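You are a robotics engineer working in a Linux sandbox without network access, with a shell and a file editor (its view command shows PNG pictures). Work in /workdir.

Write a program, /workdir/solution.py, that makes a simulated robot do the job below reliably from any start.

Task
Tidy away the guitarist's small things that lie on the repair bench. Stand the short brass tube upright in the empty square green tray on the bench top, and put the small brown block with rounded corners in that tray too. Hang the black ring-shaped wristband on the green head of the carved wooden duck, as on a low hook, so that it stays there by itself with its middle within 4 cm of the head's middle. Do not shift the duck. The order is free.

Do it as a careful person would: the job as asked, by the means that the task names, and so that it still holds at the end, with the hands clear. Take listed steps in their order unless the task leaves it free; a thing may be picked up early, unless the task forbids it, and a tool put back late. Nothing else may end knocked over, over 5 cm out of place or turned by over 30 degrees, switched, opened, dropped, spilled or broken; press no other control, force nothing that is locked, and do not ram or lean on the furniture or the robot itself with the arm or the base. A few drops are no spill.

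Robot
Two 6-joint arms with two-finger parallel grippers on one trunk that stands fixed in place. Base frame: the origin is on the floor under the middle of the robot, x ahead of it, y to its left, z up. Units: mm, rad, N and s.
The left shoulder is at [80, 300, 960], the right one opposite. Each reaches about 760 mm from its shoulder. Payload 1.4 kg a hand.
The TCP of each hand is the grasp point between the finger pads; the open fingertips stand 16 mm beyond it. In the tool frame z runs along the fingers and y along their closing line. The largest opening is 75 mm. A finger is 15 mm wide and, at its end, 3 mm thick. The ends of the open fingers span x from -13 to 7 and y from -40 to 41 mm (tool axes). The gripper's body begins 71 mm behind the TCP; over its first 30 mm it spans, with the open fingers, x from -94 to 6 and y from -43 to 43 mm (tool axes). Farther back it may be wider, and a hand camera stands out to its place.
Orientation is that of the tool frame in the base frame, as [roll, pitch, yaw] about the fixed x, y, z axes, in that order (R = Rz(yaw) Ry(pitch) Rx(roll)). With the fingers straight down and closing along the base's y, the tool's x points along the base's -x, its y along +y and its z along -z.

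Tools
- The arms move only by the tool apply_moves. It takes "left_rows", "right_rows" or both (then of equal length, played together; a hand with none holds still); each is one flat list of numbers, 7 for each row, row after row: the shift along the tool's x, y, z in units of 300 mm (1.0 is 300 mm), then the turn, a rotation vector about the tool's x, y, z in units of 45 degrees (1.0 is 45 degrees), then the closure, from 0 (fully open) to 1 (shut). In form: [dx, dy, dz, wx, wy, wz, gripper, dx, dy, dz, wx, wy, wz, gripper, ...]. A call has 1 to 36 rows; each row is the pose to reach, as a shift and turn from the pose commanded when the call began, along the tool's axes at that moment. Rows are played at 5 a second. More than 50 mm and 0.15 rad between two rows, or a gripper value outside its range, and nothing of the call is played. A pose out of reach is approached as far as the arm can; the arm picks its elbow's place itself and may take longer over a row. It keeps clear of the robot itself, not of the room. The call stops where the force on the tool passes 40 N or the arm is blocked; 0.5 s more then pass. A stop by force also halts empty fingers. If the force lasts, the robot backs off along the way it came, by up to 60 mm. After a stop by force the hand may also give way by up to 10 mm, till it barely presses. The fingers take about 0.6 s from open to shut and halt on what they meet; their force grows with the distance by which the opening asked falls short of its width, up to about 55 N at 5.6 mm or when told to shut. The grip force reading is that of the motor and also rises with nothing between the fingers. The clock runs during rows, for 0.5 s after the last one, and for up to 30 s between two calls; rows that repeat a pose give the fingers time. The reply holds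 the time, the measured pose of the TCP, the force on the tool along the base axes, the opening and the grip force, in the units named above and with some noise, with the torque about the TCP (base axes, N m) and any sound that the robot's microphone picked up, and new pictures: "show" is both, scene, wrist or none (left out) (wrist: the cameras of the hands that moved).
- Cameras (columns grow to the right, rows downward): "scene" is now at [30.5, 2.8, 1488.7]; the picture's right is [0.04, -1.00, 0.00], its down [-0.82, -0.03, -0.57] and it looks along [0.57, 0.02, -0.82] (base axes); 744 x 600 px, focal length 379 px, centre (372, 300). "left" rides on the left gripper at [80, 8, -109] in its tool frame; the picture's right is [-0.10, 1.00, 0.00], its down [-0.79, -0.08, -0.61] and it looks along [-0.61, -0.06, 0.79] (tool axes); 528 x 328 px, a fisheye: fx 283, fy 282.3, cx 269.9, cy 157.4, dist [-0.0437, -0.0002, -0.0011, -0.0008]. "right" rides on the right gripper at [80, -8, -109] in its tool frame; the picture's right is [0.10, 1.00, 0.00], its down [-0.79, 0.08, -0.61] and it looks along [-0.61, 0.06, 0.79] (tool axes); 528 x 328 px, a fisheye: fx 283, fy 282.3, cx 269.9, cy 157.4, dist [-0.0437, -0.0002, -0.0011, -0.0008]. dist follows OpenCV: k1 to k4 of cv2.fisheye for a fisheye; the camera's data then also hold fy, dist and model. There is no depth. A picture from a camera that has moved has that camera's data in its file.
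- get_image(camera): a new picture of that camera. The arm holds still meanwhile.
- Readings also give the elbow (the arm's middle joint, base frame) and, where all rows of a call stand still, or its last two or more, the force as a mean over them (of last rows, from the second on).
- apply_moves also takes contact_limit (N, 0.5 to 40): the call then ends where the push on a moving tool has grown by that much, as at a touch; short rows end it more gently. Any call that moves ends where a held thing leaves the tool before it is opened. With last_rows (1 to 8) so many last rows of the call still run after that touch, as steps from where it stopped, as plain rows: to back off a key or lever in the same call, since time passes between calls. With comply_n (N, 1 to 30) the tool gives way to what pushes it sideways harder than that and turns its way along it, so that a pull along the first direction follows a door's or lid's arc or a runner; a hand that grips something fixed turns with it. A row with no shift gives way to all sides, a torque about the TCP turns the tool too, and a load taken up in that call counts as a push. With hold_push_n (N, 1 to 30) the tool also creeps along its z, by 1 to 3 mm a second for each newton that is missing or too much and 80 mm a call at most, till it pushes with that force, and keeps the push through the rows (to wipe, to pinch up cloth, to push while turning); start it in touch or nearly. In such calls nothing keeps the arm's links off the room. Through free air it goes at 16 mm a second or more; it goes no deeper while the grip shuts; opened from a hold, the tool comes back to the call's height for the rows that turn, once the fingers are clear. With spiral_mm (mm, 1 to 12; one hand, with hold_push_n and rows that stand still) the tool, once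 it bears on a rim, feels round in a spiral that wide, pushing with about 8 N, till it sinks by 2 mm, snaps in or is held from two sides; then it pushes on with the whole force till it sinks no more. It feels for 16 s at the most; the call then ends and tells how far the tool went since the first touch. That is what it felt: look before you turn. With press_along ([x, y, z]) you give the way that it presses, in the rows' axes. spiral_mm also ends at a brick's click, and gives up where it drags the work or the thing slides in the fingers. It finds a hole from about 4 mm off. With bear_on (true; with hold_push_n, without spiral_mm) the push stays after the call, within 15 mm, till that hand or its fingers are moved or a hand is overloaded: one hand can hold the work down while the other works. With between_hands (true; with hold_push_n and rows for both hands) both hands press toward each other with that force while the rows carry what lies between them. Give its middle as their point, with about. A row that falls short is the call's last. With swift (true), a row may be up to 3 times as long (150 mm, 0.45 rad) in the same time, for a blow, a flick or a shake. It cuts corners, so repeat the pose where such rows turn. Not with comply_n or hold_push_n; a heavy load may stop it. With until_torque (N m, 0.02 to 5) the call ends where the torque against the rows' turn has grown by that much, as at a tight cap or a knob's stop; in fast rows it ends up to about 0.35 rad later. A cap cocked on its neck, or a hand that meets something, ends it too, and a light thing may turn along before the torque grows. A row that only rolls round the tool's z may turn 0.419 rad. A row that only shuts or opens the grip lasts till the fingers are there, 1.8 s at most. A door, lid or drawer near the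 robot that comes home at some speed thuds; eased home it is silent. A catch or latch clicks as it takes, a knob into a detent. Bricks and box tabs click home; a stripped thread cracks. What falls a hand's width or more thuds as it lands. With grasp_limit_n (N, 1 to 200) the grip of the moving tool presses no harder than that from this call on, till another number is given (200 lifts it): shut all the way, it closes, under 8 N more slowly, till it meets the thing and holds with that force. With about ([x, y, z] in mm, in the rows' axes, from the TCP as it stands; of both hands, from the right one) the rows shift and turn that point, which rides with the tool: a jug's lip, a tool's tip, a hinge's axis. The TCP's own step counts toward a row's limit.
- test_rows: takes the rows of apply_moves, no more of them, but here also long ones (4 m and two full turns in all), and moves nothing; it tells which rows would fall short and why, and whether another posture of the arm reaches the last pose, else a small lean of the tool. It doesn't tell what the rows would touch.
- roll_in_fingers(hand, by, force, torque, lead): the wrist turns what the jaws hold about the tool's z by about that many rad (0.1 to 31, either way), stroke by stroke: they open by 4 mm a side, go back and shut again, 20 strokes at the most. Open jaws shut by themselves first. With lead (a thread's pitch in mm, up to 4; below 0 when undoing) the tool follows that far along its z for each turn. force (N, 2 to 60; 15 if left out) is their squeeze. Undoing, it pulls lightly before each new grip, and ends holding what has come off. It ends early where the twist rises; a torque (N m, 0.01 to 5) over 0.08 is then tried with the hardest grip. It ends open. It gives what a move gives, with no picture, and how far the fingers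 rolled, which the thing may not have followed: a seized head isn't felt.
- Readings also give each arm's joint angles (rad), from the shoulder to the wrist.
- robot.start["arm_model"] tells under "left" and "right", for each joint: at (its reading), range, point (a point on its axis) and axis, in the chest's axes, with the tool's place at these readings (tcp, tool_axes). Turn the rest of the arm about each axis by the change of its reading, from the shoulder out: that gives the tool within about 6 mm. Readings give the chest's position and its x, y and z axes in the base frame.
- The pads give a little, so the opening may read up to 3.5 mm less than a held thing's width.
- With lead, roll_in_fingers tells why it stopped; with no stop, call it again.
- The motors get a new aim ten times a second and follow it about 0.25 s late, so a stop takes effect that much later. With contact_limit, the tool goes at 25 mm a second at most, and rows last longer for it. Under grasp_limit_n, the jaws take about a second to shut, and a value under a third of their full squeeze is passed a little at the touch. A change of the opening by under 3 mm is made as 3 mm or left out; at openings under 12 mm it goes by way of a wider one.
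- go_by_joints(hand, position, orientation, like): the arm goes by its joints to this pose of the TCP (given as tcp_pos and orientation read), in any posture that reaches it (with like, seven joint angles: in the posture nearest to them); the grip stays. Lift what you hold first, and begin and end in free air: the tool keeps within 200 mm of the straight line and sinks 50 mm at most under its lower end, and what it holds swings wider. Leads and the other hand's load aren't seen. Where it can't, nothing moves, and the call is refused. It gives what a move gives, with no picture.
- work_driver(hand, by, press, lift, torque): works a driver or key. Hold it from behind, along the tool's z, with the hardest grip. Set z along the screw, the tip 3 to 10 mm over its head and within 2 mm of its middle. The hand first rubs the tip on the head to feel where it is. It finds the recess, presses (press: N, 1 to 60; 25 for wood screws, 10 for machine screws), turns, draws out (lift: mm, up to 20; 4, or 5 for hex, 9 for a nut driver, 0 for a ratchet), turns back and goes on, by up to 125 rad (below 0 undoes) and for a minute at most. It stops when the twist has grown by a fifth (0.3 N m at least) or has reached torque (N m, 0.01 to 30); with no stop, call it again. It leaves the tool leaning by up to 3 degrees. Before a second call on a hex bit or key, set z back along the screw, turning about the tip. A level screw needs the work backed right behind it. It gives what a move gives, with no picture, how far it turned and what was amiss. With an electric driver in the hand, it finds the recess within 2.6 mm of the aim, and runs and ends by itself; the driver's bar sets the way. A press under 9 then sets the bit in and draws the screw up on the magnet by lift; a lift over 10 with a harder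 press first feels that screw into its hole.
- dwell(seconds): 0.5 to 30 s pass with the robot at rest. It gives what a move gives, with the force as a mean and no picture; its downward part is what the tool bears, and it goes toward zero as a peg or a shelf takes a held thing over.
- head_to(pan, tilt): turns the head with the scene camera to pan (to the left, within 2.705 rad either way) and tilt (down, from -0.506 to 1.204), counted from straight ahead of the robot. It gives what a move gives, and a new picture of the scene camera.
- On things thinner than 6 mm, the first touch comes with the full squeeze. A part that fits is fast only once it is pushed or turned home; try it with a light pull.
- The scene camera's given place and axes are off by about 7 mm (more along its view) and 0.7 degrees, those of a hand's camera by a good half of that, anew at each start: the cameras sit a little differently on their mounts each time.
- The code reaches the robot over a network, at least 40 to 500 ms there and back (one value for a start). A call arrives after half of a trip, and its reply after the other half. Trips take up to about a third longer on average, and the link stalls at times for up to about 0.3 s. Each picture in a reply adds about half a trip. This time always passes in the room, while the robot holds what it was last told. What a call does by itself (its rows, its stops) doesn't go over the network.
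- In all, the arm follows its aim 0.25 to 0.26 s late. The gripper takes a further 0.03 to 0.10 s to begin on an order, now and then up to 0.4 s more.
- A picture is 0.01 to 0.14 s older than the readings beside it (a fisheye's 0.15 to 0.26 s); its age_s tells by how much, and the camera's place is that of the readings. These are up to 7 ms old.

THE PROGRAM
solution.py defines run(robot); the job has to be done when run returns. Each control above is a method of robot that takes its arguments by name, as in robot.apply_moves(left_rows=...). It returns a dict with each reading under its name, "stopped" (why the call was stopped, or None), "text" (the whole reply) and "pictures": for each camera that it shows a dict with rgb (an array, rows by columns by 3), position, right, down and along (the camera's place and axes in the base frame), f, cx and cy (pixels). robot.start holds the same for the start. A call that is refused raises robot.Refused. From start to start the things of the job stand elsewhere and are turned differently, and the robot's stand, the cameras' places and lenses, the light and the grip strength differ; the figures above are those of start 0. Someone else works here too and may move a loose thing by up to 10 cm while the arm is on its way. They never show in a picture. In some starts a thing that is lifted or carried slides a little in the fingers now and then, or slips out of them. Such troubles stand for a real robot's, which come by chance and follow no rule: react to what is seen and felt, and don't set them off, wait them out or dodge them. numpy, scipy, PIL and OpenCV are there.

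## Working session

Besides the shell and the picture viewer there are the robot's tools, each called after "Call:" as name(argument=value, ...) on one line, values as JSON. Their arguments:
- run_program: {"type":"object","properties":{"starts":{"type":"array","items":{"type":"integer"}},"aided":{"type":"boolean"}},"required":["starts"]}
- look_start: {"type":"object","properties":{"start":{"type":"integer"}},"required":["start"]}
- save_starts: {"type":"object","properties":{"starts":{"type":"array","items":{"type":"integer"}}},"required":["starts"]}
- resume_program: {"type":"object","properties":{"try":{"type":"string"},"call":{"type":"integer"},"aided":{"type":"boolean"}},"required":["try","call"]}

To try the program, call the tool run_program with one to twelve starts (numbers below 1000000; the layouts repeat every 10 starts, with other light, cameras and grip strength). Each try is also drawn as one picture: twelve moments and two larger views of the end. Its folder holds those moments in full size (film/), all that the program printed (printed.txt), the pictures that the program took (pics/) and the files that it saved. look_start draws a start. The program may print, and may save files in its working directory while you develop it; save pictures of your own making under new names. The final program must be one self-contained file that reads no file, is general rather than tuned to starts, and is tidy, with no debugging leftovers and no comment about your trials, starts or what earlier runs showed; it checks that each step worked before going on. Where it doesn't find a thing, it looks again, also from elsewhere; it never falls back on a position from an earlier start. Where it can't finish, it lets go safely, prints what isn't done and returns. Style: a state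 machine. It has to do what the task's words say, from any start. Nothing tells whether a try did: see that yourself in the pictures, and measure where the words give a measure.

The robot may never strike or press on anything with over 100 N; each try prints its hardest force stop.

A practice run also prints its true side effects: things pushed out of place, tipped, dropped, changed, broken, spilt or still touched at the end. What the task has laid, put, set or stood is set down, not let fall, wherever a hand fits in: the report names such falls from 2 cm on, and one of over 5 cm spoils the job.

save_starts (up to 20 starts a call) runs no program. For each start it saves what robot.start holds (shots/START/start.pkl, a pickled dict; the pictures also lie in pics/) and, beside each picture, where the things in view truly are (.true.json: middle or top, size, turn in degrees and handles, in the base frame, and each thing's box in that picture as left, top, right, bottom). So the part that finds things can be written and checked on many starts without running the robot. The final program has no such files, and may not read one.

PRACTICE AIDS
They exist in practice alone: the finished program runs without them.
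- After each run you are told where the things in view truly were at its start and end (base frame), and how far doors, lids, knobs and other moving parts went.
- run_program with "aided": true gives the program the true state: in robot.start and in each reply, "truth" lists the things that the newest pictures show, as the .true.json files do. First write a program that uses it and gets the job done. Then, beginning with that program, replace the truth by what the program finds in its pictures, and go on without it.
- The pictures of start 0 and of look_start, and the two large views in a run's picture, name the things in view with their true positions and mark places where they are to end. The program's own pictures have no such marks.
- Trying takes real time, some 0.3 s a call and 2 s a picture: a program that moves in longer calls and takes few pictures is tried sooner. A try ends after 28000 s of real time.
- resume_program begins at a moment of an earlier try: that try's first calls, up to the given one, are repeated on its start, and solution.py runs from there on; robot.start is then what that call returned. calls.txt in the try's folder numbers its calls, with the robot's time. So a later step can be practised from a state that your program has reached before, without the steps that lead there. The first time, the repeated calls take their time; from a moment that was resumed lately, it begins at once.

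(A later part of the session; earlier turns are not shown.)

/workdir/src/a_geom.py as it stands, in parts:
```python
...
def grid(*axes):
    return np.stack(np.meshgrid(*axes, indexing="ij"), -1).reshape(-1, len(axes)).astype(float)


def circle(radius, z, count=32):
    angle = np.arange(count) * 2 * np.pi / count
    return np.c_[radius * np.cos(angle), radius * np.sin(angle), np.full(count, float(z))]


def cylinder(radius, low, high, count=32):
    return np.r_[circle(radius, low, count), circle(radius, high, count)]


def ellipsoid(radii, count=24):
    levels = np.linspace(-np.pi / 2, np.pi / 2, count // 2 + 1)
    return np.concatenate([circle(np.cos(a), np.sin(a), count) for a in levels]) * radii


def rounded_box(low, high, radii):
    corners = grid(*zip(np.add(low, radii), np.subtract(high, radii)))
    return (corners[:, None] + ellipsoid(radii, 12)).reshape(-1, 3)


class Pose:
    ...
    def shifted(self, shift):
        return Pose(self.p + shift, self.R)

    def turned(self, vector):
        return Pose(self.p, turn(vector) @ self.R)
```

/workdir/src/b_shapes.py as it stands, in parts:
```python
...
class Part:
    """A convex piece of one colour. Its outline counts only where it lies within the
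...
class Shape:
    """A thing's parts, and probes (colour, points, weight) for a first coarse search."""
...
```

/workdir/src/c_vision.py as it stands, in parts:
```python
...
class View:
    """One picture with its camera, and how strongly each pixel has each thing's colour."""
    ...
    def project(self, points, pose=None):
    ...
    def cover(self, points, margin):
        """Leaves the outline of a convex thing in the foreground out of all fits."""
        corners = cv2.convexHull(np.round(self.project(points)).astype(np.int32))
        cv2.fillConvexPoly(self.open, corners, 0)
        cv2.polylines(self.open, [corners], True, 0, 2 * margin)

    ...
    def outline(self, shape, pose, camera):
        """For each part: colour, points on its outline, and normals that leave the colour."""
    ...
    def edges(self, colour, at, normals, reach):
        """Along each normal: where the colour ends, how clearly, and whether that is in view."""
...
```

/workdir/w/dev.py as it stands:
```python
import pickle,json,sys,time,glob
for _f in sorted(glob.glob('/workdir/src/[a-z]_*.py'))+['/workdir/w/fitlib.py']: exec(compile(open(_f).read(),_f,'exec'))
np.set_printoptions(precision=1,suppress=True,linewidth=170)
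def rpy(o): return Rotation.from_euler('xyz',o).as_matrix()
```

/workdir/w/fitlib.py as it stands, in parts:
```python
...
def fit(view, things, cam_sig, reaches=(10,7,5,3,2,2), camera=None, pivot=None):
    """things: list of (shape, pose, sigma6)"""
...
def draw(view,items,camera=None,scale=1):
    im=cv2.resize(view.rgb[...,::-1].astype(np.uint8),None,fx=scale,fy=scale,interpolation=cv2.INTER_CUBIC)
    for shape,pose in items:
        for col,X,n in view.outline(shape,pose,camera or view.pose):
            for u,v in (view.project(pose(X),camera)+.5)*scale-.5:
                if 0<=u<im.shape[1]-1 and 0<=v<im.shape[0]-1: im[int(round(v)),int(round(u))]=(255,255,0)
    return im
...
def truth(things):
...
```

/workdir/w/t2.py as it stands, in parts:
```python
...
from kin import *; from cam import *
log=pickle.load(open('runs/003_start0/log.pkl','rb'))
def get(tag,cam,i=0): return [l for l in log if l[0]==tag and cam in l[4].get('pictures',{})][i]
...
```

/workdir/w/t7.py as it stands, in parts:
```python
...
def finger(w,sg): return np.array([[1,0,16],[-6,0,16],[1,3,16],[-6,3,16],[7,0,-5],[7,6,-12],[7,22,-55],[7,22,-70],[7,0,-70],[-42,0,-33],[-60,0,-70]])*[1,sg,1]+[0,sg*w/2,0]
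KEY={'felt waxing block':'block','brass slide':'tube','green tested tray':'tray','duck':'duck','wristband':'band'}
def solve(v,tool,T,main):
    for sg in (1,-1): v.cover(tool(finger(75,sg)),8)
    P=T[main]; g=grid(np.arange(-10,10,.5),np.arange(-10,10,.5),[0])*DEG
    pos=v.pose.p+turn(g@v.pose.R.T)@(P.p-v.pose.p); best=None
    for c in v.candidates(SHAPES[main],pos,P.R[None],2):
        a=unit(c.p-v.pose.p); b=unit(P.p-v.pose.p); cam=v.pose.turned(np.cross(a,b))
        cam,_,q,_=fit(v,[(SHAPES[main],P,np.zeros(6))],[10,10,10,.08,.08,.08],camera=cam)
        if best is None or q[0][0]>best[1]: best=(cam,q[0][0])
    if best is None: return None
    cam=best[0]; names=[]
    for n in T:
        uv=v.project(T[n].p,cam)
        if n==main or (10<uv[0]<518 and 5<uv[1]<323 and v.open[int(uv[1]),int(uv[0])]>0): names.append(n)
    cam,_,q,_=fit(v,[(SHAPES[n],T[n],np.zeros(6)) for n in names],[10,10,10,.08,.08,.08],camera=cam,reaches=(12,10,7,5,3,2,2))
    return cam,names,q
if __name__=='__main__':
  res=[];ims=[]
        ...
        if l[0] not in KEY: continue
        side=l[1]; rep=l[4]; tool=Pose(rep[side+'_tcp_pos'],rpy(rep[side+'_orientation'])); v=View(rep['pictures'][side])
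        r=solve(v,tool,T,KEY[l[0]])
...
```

View /workdir/w/z.png

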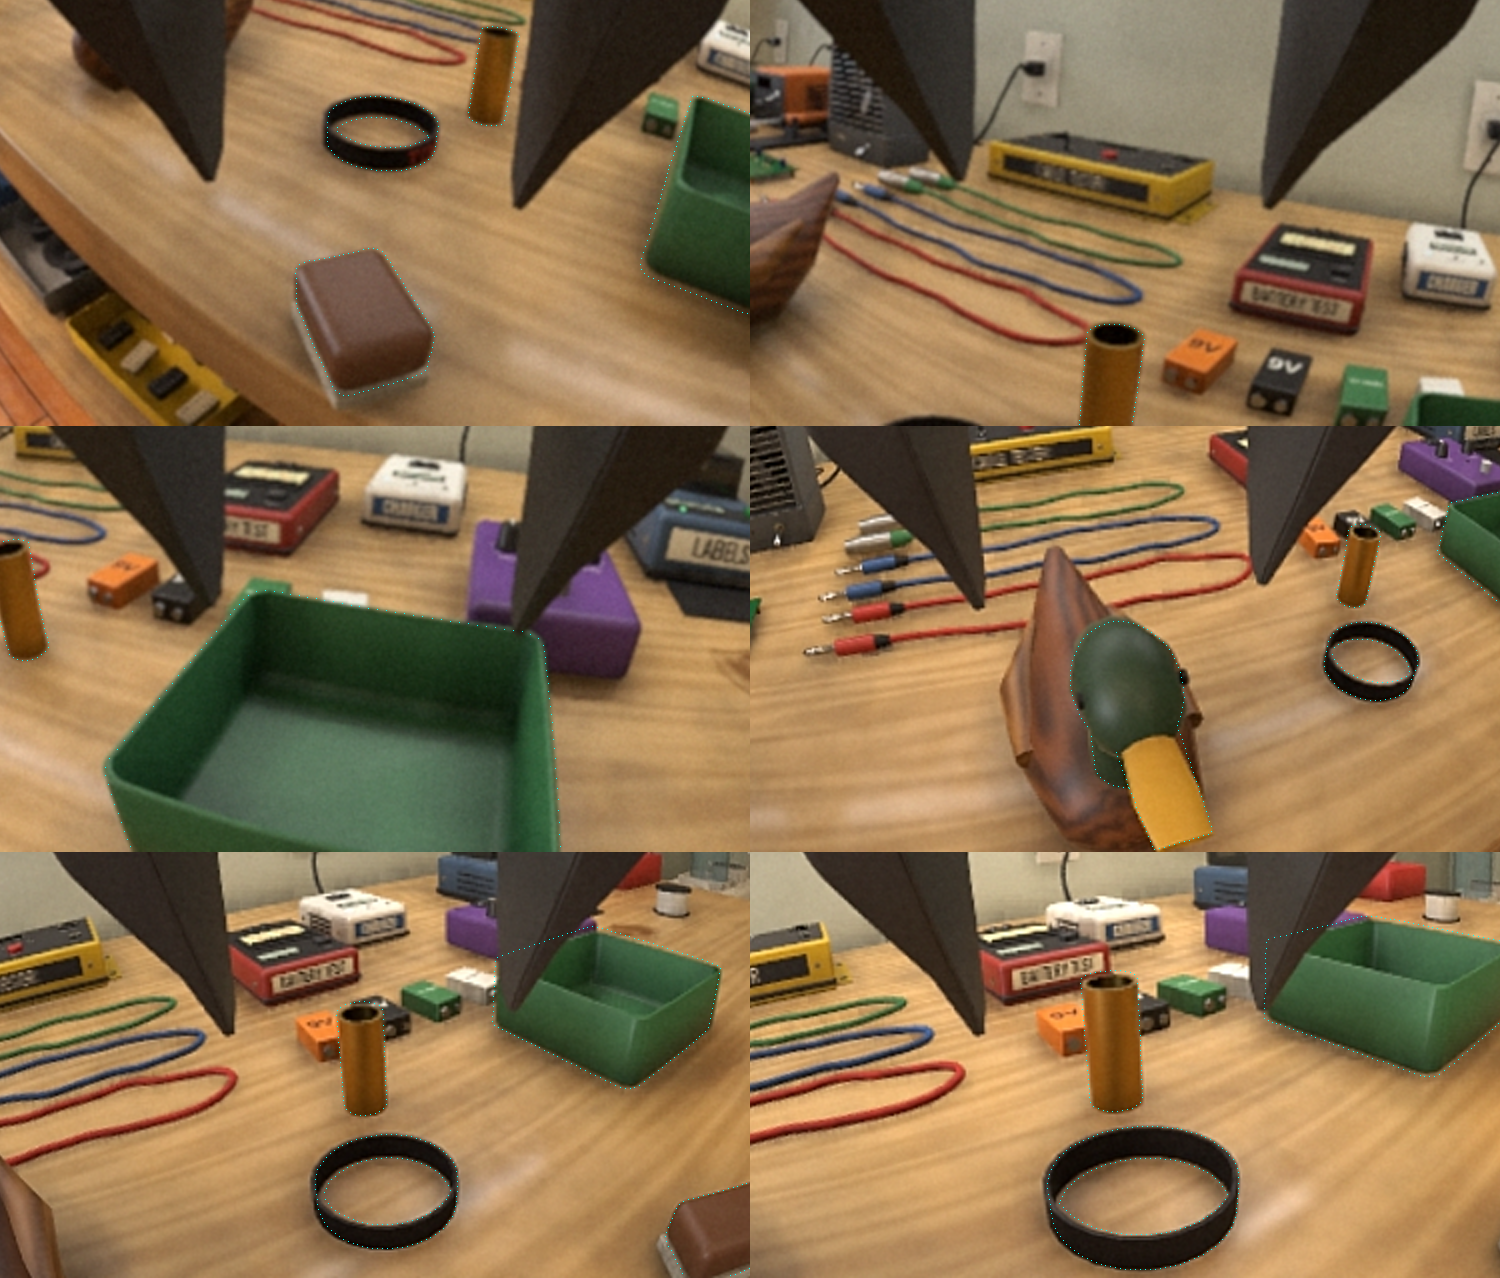

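```bash
cd /workdir
cat > w/t8.py <<'E'
exec(open('w/dev.py').read())
exec(open('w/t7.py').read().split("KEY=")[0].split('\n',1)[1])
res=pickle.load(open('w/solved.pkl','rb'))
for gam in (1.0,1.6,2.2):
    B={}
    for s,side,tag,pic,tool,cam,T,names,q,_,_ in res:
        if min(a[0] for a in q)<0.3 or len(names)<3: continue
        v=View(pic); v.rgb=255*(v.rgb/255)**gam*1.5
        for sg in (1,-1): v.cover(tool(finger(75,sg)),8)
        c,_,q,_=fit(v,[(SHAPES[n],T[n],np.zeros(6)) for n in names],[10,10,10,.08,.08,.08],camera=cam,reaches=(2,2))
        for n,a in zip(names,q):
            d=np.linalg.norm(T[n].p-c.p); B.setdefault(n,[]).append((d,a[2],a[0],s))
    for n,b in B.items():
        b=np.array(b); A=np.c_[np.ones(len(b)),283/b[:,0]]; co=np.linalg.lstsq(A,b[:,1],rcond=None)[0]
        print(gam,n,len(b),'px,mm %.2f %.2f'%tuple(co),'mean %.2f sd %.2f q %.2f'%(b[:,1].mean(),(b[:,1]-A@co).std(),b[:,2].mean()))
E
python3 w/t8.py
```

```text
1.0 tube 104 px,mm -0.45 -0.05 mean -0.50 sd 0.19 q 0.73
1.0 block 74 px,mm -0.92 0.29 mean -0.66 sd 0.24 q 0.59
1.0 duck 36 px,mm 0.39 -0.29 mean 0.09 sd 0.19 q 0.61
1.0 band 99 px,mm -0.42 0.21 mean -0.23 sd 0.14 q 0.78
1.0 tray 97 px,mm -1.32 0.94 mean -0.59 sd 0.26 q 0.74
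1.6 tube 104 px,mm -0.31 -0.07 mean -0.38 sd 0.18 q 0.74
1.6 block 74 px,mm -0.86 0.29 mean -0.60 sd 0.22 q 0.60
1.6 duck 36 px,mm 0.53 -0.39 mean 0.13 sd 0.20 q 0.59
1.6 band 99 px,mm -0.09 0.14 mean 0.03 sd 0.12 q 0.78
1.6 tray 97 px,mm -1.16 0.86 mean -0.50 sd 0.25 q 0.75
2.2 tube 104 px,mm -0.24 -0.08 mean -0.32 sd 0.18 q 0.74
2.2 block 74 px,mm -0.79 0.27 mean -0.54 sd 0.21 q 0.60
2.2 duck 36 px,mm 0.61 -0.44 mean 0.16 sd 0.22 q 0.57
2.2 band 99 px,mm 0.14 0.09 mean 0.22 sd 0.12 q 0.77
2.2 tray 97 px,mm -0.99 0.74 mean -0.42 sd 0.24 q 0.77
```

```bash
cd /workdir; cat > w/t9.py <<'E'
exec(open('w/dev.py').read())
exec(open('w/t7.py').read().split("KEY=")[0].split('\n',1)[1])
res=pickle.load(open('w/solved.pkl','rb'))
P0=dict(px=0.,tr=12.5,tt=30,bx=25,by=17.5,blo=-9,bhi=15,brr=5,brz=4,ty=65,ty0=65,trr=9,tz=25,R=32.5,Ri=30.5,bw=7,hx=26,hy=19,hz=20,hcx=0,hcz=0,nr=13.5,nx=3,nlo=-48,b0w=10,b0l=-9,b0h=1,b1x=-58,b1w=9,b1l=-15,b1h=-11)
keys=list(P0)
def build(p):
    g=type('o',(),p)
    tray=np.r_[rounded_box([-g.ty,-g.ty,g.tz],[g.ty,g.ty,g.tz],[g.trr,g.trr,0]),rounded_box([-g.ty0,-g.ty0,-25],[g.ty0,g.ty0,-25],[g.trr,g.trr,0])]
    return {'tube':Shape([Part('brass',cylinder(g.tr,-30,g.tt))],0),
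     'block':Shape([Part('brown',rounded_box([-g.bx,-g.by,g.blo],[g.bx,g.by,g.bhi],[g.brr,g.brr,g.brz]))],0),
     'tray':Shape([Part('green',tray)],0),
     'band':Shape([Part('black',cylinder(g.R,-7,g.bw,48)),Part('black',circle(g.Ri,g.bw,48),hole=True,within=[2]),Part('black',circle(g.Ri,-7,48),hole=True,within=[1])],0),
     'duck':Shape([Part('green',ellipsoid(np.array([g.hx,g.hy,g.hz]))+[g.hcx,0,g.hcz],without=[1,2]),Part('green',cylinder(g.nr,g.nlo,-10,16)+[g.nx,0,0],without=[0,2]),
        Part('brass',np.r_[grid([-22],[-g.b0w,g.b0w],[g.b0l,g.b0h]),grid([g.b1x],[-g.b1w,g.b1w],[g.b1l,g.b1h])],without=[0])],0)}
views=[]
def add(pic,tool,cam,T,names):
    v=View(pic); v.rgb=255*(v.rgb/255)**1.5*1.3
    if tool is not None:
        for sg in (1,-1): v.cover(tool(finger(75,sg)),8)
    views.append([v,cam,T,names])
for s,side,tag,pic,tool,cam,T,names,q,_,_ in res:
    if min(a[0] for a in q)>0.3 and len(names)>=3: add(pic,tool,cam,T,names)
import importlib.util
src=open('w/t7.py').read(); exec('def solve'+src.split('def solve')[1].split('if __name__')[0])
log=pickle.load(open('runs/003_start0/log.pkl','rb')); T=truth(json.load(open('shots/0/pics/000_scene.true.json'))['things']); n0=len(views)
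for l in log:
    if l[0].startswith('duck'):
        side=l[1]; rep=l[4]; tool=Pose(rep[side+'_tcp_pos'],rpy(rep[side+'_orientation'])); v=View(rep['pictures'][side])
        cam,names,q=solve(v,tool,T,'duck'); print(l[0],names,[round(a[0],2) for a in q]); add(rep['pictures'][side],tool,cam,T,names)
p=dict(P0)
for it in range(5):
    S=build(p); dS=[build({**p,k:p[k]+0.05}) for k in keys]; H=np.eye(len(keys))*3; g=np.array([3*(p[k]-P0[k]) for k in keys]); Q={}
    for vi,V in enumerate(views):
        v,cam,T,names=V
        cam,_,q,_=fit(v,[(S[n],T[n],np.zeros(6)) for n in names],[10,10,10,.08,.08,.08],camera=cam,reaches=(3,2)); V[1]=cam
        rr=[];JJ=[];JC=[];W=[]
        for n,a in zip(names,q):
            Q.setdefault(n,[]).append(a[0])
            for pi,part in enumerate(S[n].parts):
                sh=Shape(S[n].parts,0); 
                pcs=[x for x in v.outline(S[n],T[n],cam)]
                break
            for col,X,nn in pcs:
                pi=int(np.argmin([np.linalg.norm(X[:,None]-pt.points[None],axis=2).min(1).mean()+(1e3 if pt.colour!=col else 0)+(0.2 if (n=='band' and not pt.hole) else 0) for pt in S[n].parts]))
                at=v.project(T[n](X),cam); off,st,fr=v.edges(col,at,nn,2.5); sg=-1 if S[n].parts[pi].hole else 1
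                h=lambda SS: sg*((sg*nn)@v.project(T[n](SS[n].parts[pi].points),cam).T).max(1)*sg*sg
                h0=h(S); J=np.stack([(h(d)-h0)/0.05 for d in dS],1); J[:,0]=1
                JC.append(np.stack([((v.project(T[n](X),cam.shifted(e[:3]*.01).turned(e[3:]*1e-4))-at)*nn).sum(1) for e in np.eye(6)],1))
                r=off-p['px']; rr.append(r); JJ.append(J); W.append(st/(1+(r/0.8)**2)*(4 if vi>=n0 else 1))
        w=np.sqrt(np.concatenate(W)); r=np.concatenate(rr)*w; J=np.concatenate(JJ)*w[:,None]; C=np.concatenate(JC)*w[:,None]
        U=np.linalg.qr(C)[0]; J-=U@(U.T@J); r-=U@(U.T@r); H+=J.T@J; g-=J.T@r
    dx=-np.linalg.solve(H,g)
    for k,d in zip(keys,dx): p[k]+=d
    print({n:round(np.mean(q),2) for n,q in Q.items()})
print({k:round(float(x),1) for k,x in p.items()},p['px'])
S=build(p); ims=[]
for v,cam,T,names in views[n0+1:n0+4]+views[n0+5:n0+8]:
    v.rgb=255*(v.rgb/255/1.3)**(1/1.8); im=draw(v,[(S[n],T[n]) for n in names],cam,4); c=(v.project(T['duck']([-12,0,-8]),cam)*4).astype(int)
    im=cv2.copyMakeBorder(im,300,300,300,300,0); ims.append(im[c[1]+110:c[1]+490,c[0]+60:c[0]+540][::-1,::-1])
cv2.imwrite('w/z.png',np.vstack([np.hstack(ims[:3]),np.hstack(ims[3:])]))
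E
time python3 w/t9.py
```

```text
duck0 ['tube', 'band', 'duck', 'tray'] [np.float64(0.78), np.float64(0.89), np.float64(0.46), np.float64(0.81)]
duck1 ['duck'] [np.float64(0.61)]
duck2 ['duck'] [np.float64(0.53)]
duck3 ['tube', 'duck'] [np.float64(0.83), np.float64(0.41)]
duck4 ['tube', 'block', 'band', 'duck', 'tray'] [np.float64(0.76), np.float64(0.55), np.float64(0.94), np.float64(0.49), np.float64(0.77)]
duck5 ['tube', 'block', 'band', 'duck', 'tray'] [np.float64(0.76), np.float64(0.57), np.float64(0.9), np.float64(0.53), np.float64(0.71)]
duck6 ['tube', 'block', 'band', 'duck', 'tray'] [np.float64(0.71), np.float64(0.58), np.float64(0.81), np.float64(0.69), np.float64(0.71)]
duck7 ['tube', 'block', 'band', 'duck', 'tray'] [np.float64(0.14), np.float64(0.62), np.float64(0.06), np.float64(0.54), np.float64(0.78)]
{'tube': np.float64(0.73), 'block': np.float64(0.6), 'duck': np.float64(0.58), 'band': np.float64(0.78), 'tray': np.float64(0.76)}
{'tube': np.float64(0.77), 'block': np.float64(0.67), 'duck': np.float64(0.62), 'band': np.float64(0.86), 'tray': np.float64(0.84)}
{'tube': np.float64(0.78), 'block': np.float64(0.69), 'duck': np.float64(0.63), 'band': np.float64(0.86), 'tray': np.float64(0.87)}
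{'tube': np.float64(0.79), 'block': np.float64(0.69), 'duck': np.float64(0.63), 'band': np.float64(0.87), 'tray': np.float64(0.87)}
{'tube': np.float64(0.79), 'block': np.float64(0.69), 'duck': np.float64(0.63), 'band': np.float64(0.87), 'tray': np.float64(0.88)}
{'px': -0.2, 'tr': 12.4, 'tt': 28.5, 'bx': 24.9, 'by': 17.4, 'blo': -8.6, 'bhi': 14.8, 'brr': 5.8, 'brz': 5.9, 'ty': 65.6, 'ty0': 63.2, 'trr': 7.4, 'tz': 22.8, 'R': 33.9, 'Ri': 31.7, 'bw': 6.7, 'hx': 28.7, 'hy': 19.2, 'hz': 21.8, 'hcx': 3.8, 'hcz': -0.7, 'nr': 14.4, 'nx': 7.4, 'nlo': -51.2, 'b0w': 9.7, 'b0l': -9.0, 'b0h': -1.4, 'b1x': -57.5, 'b1w': 9.7, 'b1l': -15.3, 'b1h': -13.2} -0.1562800302687856
real	0m27.396s
user	0m26.779s
sys	0m0.799s
```

View /workdir/w/z.png

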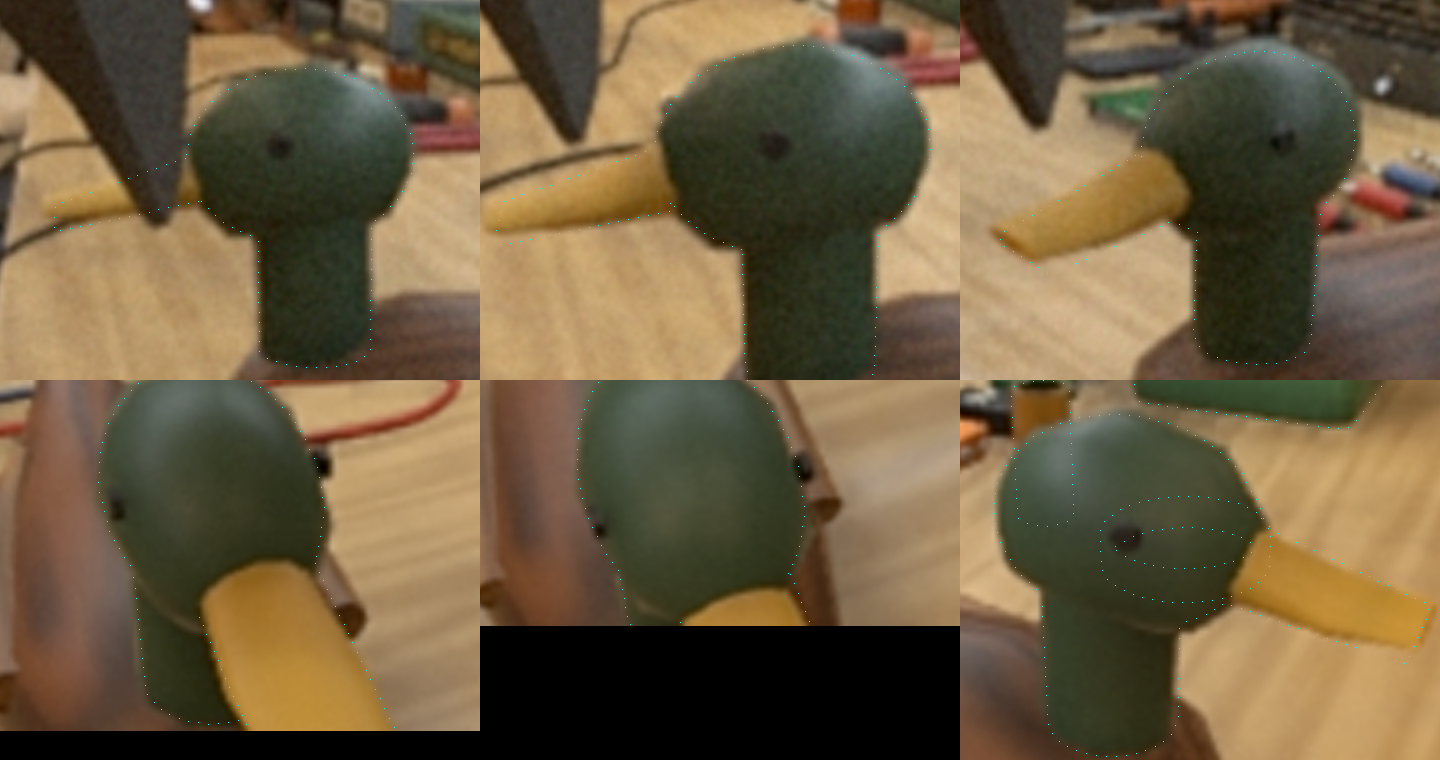

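```bash
cd /workdir; ls; ls src w runs; cat src/a_geom.py
```

```text
pics
runs
shots
solution.py
src
start0
w
runs:
002_start0
003_start0
004_start10
004_start11
004_start12
004_start13
004_start14
004_start5
004_start6
004_start7
004_start8
004_start9

src:
a_geom.py
b_shapes.py
c_vision.py

w:
base.py
cam.py
dev.py
e1.py
e2.py
fitlib.py
kin.py
ov.py
ov0.png
ov1.png
ov2.png
ov3.png
s1.png
sheet.png
sheet.py
solved.pkl
t1.py
t2.py
t3.py
t4.py
t5.py
t6.py
t7.py
t8.py
t9.py
z.png
z2.png
import cv2
import numpy as np
from scipy.spatial.transform import Rotation

BENCH = 850.0
UP = np.array([0.0, 0.0, 1.0])
DEG = np.pi / 180


# ---------------------------------------------------------------- geometry

def turn(vector):
    return Rotation.from_rotvec(vector).as_matrix()


def turn_vector(matrix):
    return Rotation.from_matrix(matrix).as_rotvec()


def yawed(angle):
    return turn(np.multiply.outer(angle, UP))


def unit(vectors):
    return vectors / np.maximum(np.linalg.norm(vectors, axis=-1, keepdims=True), 1e-9)


def ramp(value, low, high):
    return np.clip((value - low) / (high - low), 0, 1)


def grid(*axes):
    return np.stack(np.meshgrid(*axes, indexing="ij"), -1).reshape(-1, len(axes)).astype(float)


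def circle(radius, z, count=32):
    angle = np.arange(count) * 2 * np.pi / count
    return np.c_[radius * np.cos(angle), radius * np.sin(angle), np.full(count, float(z))]


def cylinder(radius, low, high, count=32):
    return np.r_[circle(radius, low, count), circle(radius, high, count)]


def ellipsoid(radii, count=24):
    levels = np.linspace(-np.pi / 2, np.pi / 2, count // 2 + 1)
    return np.concatenate([circle(np.cos(a), np.sin(a), count) for a in levels]) * radii


def rounded_box(low, high, radii):
    corners = grid(*zip(np.add(low, radii), np.subtract(high, radii)))
    return (corners[:, None] + ellipsoid(radii, 12)).reshape(-1, 3)


class Pose:
    def __init__(self, position, axes=np.eye(3)):
        self.p, self.R = np.array(position, float), np.array(axes, float)

    def __call__(self, points):
        return np.asarray(points) @ self.R.T + self.p

    def __matmul__(self, other):
        return Pose(self(other.p), self.R @ other.R)

    def inverse(self):
        return Pose(-self.p @ self.R, self.R.T)

    def shifted(self, shift):
        return Pose(self.p + shift, self.R)

    def turned(self, vector):
        return Pose(self.p, turn(vector) @ self.R)
```

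```bash
cd /workdir; cat src/b_shapes.py src/c_vision.py
```

```text
# ---------------------------------------------------------------- shapes

class Part:
    """A convex piece of one colour. Its outline counts only where it lies within the
    parts `within` and outside the parts `without`; a hole has the colour outside it."""

    def __init__(self, colour, points, hole=False, within=(), without=()):
        self.colour, self.points = colour, np.asarray(points, float)
        self.hole, self.within, self.without = hole, within, without


class Shape:
    """A thing's parts, and probes (colour, points, weight) for a first coarse search."""

    def __init__(self, parts, probes):
        self.parts, self.probes = parts, probes


def solid_probes(colour, points, margin=8.0):
    points = points[np.linspace(0, len(points) - 1, 23).astype(int)]
    middle = (points.min(0) + points.max(0)) / 2
    spokes = points - middle
    return [(colour, middle + np.r_[spokes * 0.75, spokes[::3] * 0.3], 1.0),
            (colour, points + margin * unit(spokes), -0.8)]


TUBE_RADIUS, TUBE_LENGTH = 12.5, 60.0
BLOCK_SIZE = np.array([50.0, 35.0, 30.0])
BAND_RADIUS, BAND_BORE, BAND_WIDTH = 32.5, 30.5, 14.0
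TRAY_SIDE, TRAY_HEIGHT, TRAY_WALL = 130.0, 50.0, 3.0
HEAD_RADII, HEAD_HEIGHT = np.array([26.0, 19.0, 20.0]), 116.0

TUBE_SKIN = cylinder(TUBE_RADIUS, -TUBE_LENGTH / 2, TUBE_LENGTH / 2)
BLOCK_SKIN = rounded_box([-25, -17.5, -9], [25, 17.5, 15], [5, 5, 4])
TRAY_SKIN = rounded_box([-65, -65, -25], [65, 65, 25], [9, 9, 0])
HEAD_SKIN = ellipsoid(HEAD_RADII)
NECK_SKIN = cylinder(13.5, -48, -10, 16) + [3, 0, 0]
BILL_SKIN = np.r_[grid([-22], [-10, 10], [-9, 1]), grid([-58], [-9, 9], [-15, -11])]
BODY_SKIN = np.r_[grid([-15], [-15, 15], [-85, -60]), grid([20, 95], [-42, 42], [-95, -72]),
                  grid([20, 95], [-15, 15], [-116, -48]), [[165, 0, -38]]]

SHAPES = {
    "tube": Shape([Part("brass", TUBE_SKIN)], solid_probes("brass", TUBE_SKIN)),
    "block": Shape([Part("brown", BLOCK_SKIN)], solid_probes("brown", BLOCK_SKIN)),
    "tray": Shape([Part("green", TRAY_SKIN)], solid_probes("green", TRAY_SKIN, 20)),
    "band": Shape(
        [Part("black", cylinder(BAND_RADIUS, -BAND_WIDTH / 2, BAND_WIDTH / 2, 48)),
         Part("black", circle(BAND_BORE, BAND_WIDTH / 2, 48), hole=True, within=[2]),
         Part("black", circle(BAND_BORE, -BAND_WIDTH / 2, 48), hole=True, within=[1])],
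        [("black", circle(BAND_BORE + 1, 0, 24), 1.0),
         ("black", np.r_[circle(48, 0, 16), circle(8, 0, 8)], -0.8)]),
    "duck": Shape(
        [Part("green", HEAD_SKIN, without=[1, 2]), Part("green", NECK_SKIN, without=[0, 2]),
         Part("brass", BILL_SKIN, without=[0])],
        solid_probes("green", HEAD_SKIN)
        + [("brass", grid([-52, -42, -32], [-4, 4], [-8]), 0.7),
           ("brown", grid([55, 80, 105], [-20, 0, 20], [-65]), 0.5)]),
}


# ---------------------------------------------------------------- vision

def enclosed(points, polygon):
    """Which image points lie within a convex polygon."""
    edges = np.roll(polygon, -1, 0) - polygon
    spokes = points[:, None] - polygon
    sides = edges[:, 0] * spokes[..., 1] - edges[:, 1] * spokes[..., 0]
    return (sides >= 0).all(1) | (sides <= 0).all(1)


def hull_order(pixels):
    return cv2.convexHull(pixels.astype(np.float32), returnPoints=False).ravel()


class View:
    """One picture with its camera, and how strongly each pixel has each thing's colour."""

    def __init__(self, picture):
        axes = np.array([picture["right"], picture["down"], picture["along"]], float).T
        self.pose = Pose(picture["position"], Rotation.from_matrix(axes).as_matrix())
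        self.focal = np.array([picture["f"], picture.get("fy", picture["f"])])
        self.centre = np.array([picture["cx"], picture["cy"]]) - 0.5
        self.fisheye = picture.get("dist")
        self.rgb = picture["rgb"].astype(np.float32)
        self.open = np.ones(self.rgb.shape[:2], np.float32)
        self.colours = self.classify()

    def project(self, points, pose=None):
        local = (pose or self.pose).inverse()(points)
        if self.fisheye is None:
            return local[..., :2] / np.maximum(local[..., 2:], 1) * self.focal + self.centre
        angle = np.arctan2(np.hypot(local[..., 0], local[..., 1]), local[..., 2])
        angle = np.minimum(angle, 1.6)
        radius = angle * np.polyval([*self.fisheye[::-1], 1], angle ** 2)
        return unit(local[..., :2]) * radius[..., None] * self.focal + self.centre

    @staticmethod
    def sample(image, pixels):
        flat = pixels.reshape(-1, 2).astype(np.float32)
        padded = np.resize(flat, (len(flat) // 1024 + 1, 1024, 2))
        values = cv2.remap(image, padded, None, cv2.INTER_LINEAR).reshape(-1, *image.shape[2:])
        return values[:len(flat)].reshape(*pixels.shape[:-1], *image.shape[2:])

    def classify(self):
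        """Colours are judged against the bench's wood, which takes out light and cast."""
        smooth = cv2.GaussianBlur(self.rgb, (0, 0), 0.6) + 6
        red, green, blue = np.log(smooth).transpose(2, 0, 1)
        tones = np.dstack([np.log(smooth.mean(2)), red - green, green - blue])
        bench = grid(np.arange(430, 760, 6), np.arange(-400, 400, 6), [BENCH])
        wood = self.sample(tones, self.project(bench))
        wood = wood[(abs(wood[:, 1] - 0.3) < 0.25) & (abs(wood[:, 2] - 0.45) < 0.35)]
        if len(wood) > 20:
            wood = np.median(wood[wood[:, 0] >= np.median(wood[:, 0])], axis=0)
        else:
            wood = np.array([5.0, 0.23, 0.38], np.float32)
        light, warm, yellow = (tones - wood).transpose(2, 0, 1)
        return {
            "green": ramp(-warm, 0.08, 0.25) * ramp(yellow - warm, 0.03, 0.2),
            "brass": ramp(yellow, 0.2, 0.55) * ramp(warm, -0.35, -0.15),
            "brown": (ramp(warm - yellow, 0.03, 0.16) * ramp(-light, 0.08, 0.3)
                      * ramp(warm, -0.03, 0.07) * ramp(yellow, -0.55, -0.35)),
            "black": ramp(-light, 0.5, 1.4),
            "grey": ramp(-light, 0.3, 0.9),
        }

    def cover(self, points, margin):
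        """Leaves the outline of a convex thing in the foreground out of all fits."""
        corners = cv2.convexHull(np.round(self.project(points)).astype(np.int32))
        cv2.fillConvexPoly(self.open, corners, 0)
        cv2.polylines(self.open, [corners], True, 0, 2 * margin)

    def candidates(self, shape, positions, rotations, count):
        """The poses, well apart, whose probes best meet their colours."""
        colour, points, _ = shape.probes[0]
        near = cv2.dilate(self.colours[colour], np.ones((5, 5)))
        met = [self.sample(near, self.project(positions[:, None] + points[::4] @ R.T)).mean(1)
               for R in rotations[:2]]
        positions = positions[np.max(met, 0) > 0.15]
        if not len(positions):
            return []
        scores = np.zeros((len(rotations), len(positions)))
        for row, R in zip(scores, rotations):
            for colour, points, weight in shape.probes:
                pixels = self.project(positions[:, None] + points @ R.T)
                row += weight * self.sample(self.colours[colour] * self.open, pixels).mean(1)
        best, poses = scores.max(0), []
        while len(poses) < count and best.max() > 0.1:
            index = best.argmax()
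            poses.append(Pose(positions[index], rotations[scores[:, index].argmax()]))
            best[np.linalg.norm(positions - positions[index], axis=1) < 20] = 0
        return poses

    def outline(self, shape, pose, camera):
        """For each part: colour, points on its outline, and normals that leave the colour."""
        pixels = [self.project(pose(part.points), camera) for part in shape.parts]
        orders = [hull_order(each) for each in pixels]
        polygons = [each[order] for each, order in zip(pixels, orders)]
        pieces = []
        for part, order, polygon in zip(shape.parts, orders, polygons):
            edges = np.roll(polygon, -1, 0) - polygon
            lengths = np.linalg.norm(edges, axis=1) + 1e-9
            ends = np.cumsum(lengths)
            count = int(np.clip(ends[-1] / 2.5, 16, 150))
            along = (np.arange(count) + 0.5) / count * ends[-1]
            edge = np.searchsorted(ends, along)
            rest = ((ends[edge] - along) / lengths[edge])[:, None]
            corners = part.points[order]
            points = corners[edge] * rest + np.roll(corners, -1, 0)[edge] * (1 - rest)
            at = polygon[edge] + edges[edge] * (1 - rest)
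            normals = unit(edges[edge][:, ::-1] * [1, -1])
            normals *= np.sign(((at - polygon.mean(0)) * normals).sum()) * (-1 if part.hole else 1)
            keep = np.ones(count, bool)
            for other in part.within:
                keep &= enclosed(at, polygons[other])
            for other in part.without:
                keep &= ~enclosed(at, polygons[other])
            if keep.any():
                pieces.append((part.colour, points[keep], normals[keep]))
        return pieces

    def edges(self, colour, at, normals, reach):
        """Along each normal: where the colour ends, how clearly, and whether that is in view."""
        steps = np.arange(-reach - 3, reach + 3.1, 0.5)
        pixels = at[:, None] + steps[:, None] * normals[:, None]
        profile = cv2.blur(self.sample(self.colours[colour], pixels), (3, 1))
        free = cv2.erode(self.sample(self.open, pixels), np.ones((1, 9)))[:, 4:-4] > 0.99
        strength = np.maximum(profile[:, :-8] - profile[:, 8:], 0) * free
        rgb = self.sample(self.rgb, pixels)
        contrast = np.linalg.norm(rgb[:, 2:-6] - rgb[:, 6:-2], axis=2)
        steps = steps[4:-4]
        merit = strength * (contrast + 5)
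        best = (merit * np.exp(-0.5 * (steps / reach) ** 2)).argmax(1)
        weight = (strength > 0.02) * contrast ** 3 * (abs(steps - steps[best, None]) < 1.6) + 1e-9
        offset = (weight * steps).sum(1) / weight.sum(1)
        return offset, strength[np.arange(len(at)), best], free[:, len(steps) // 2]
```

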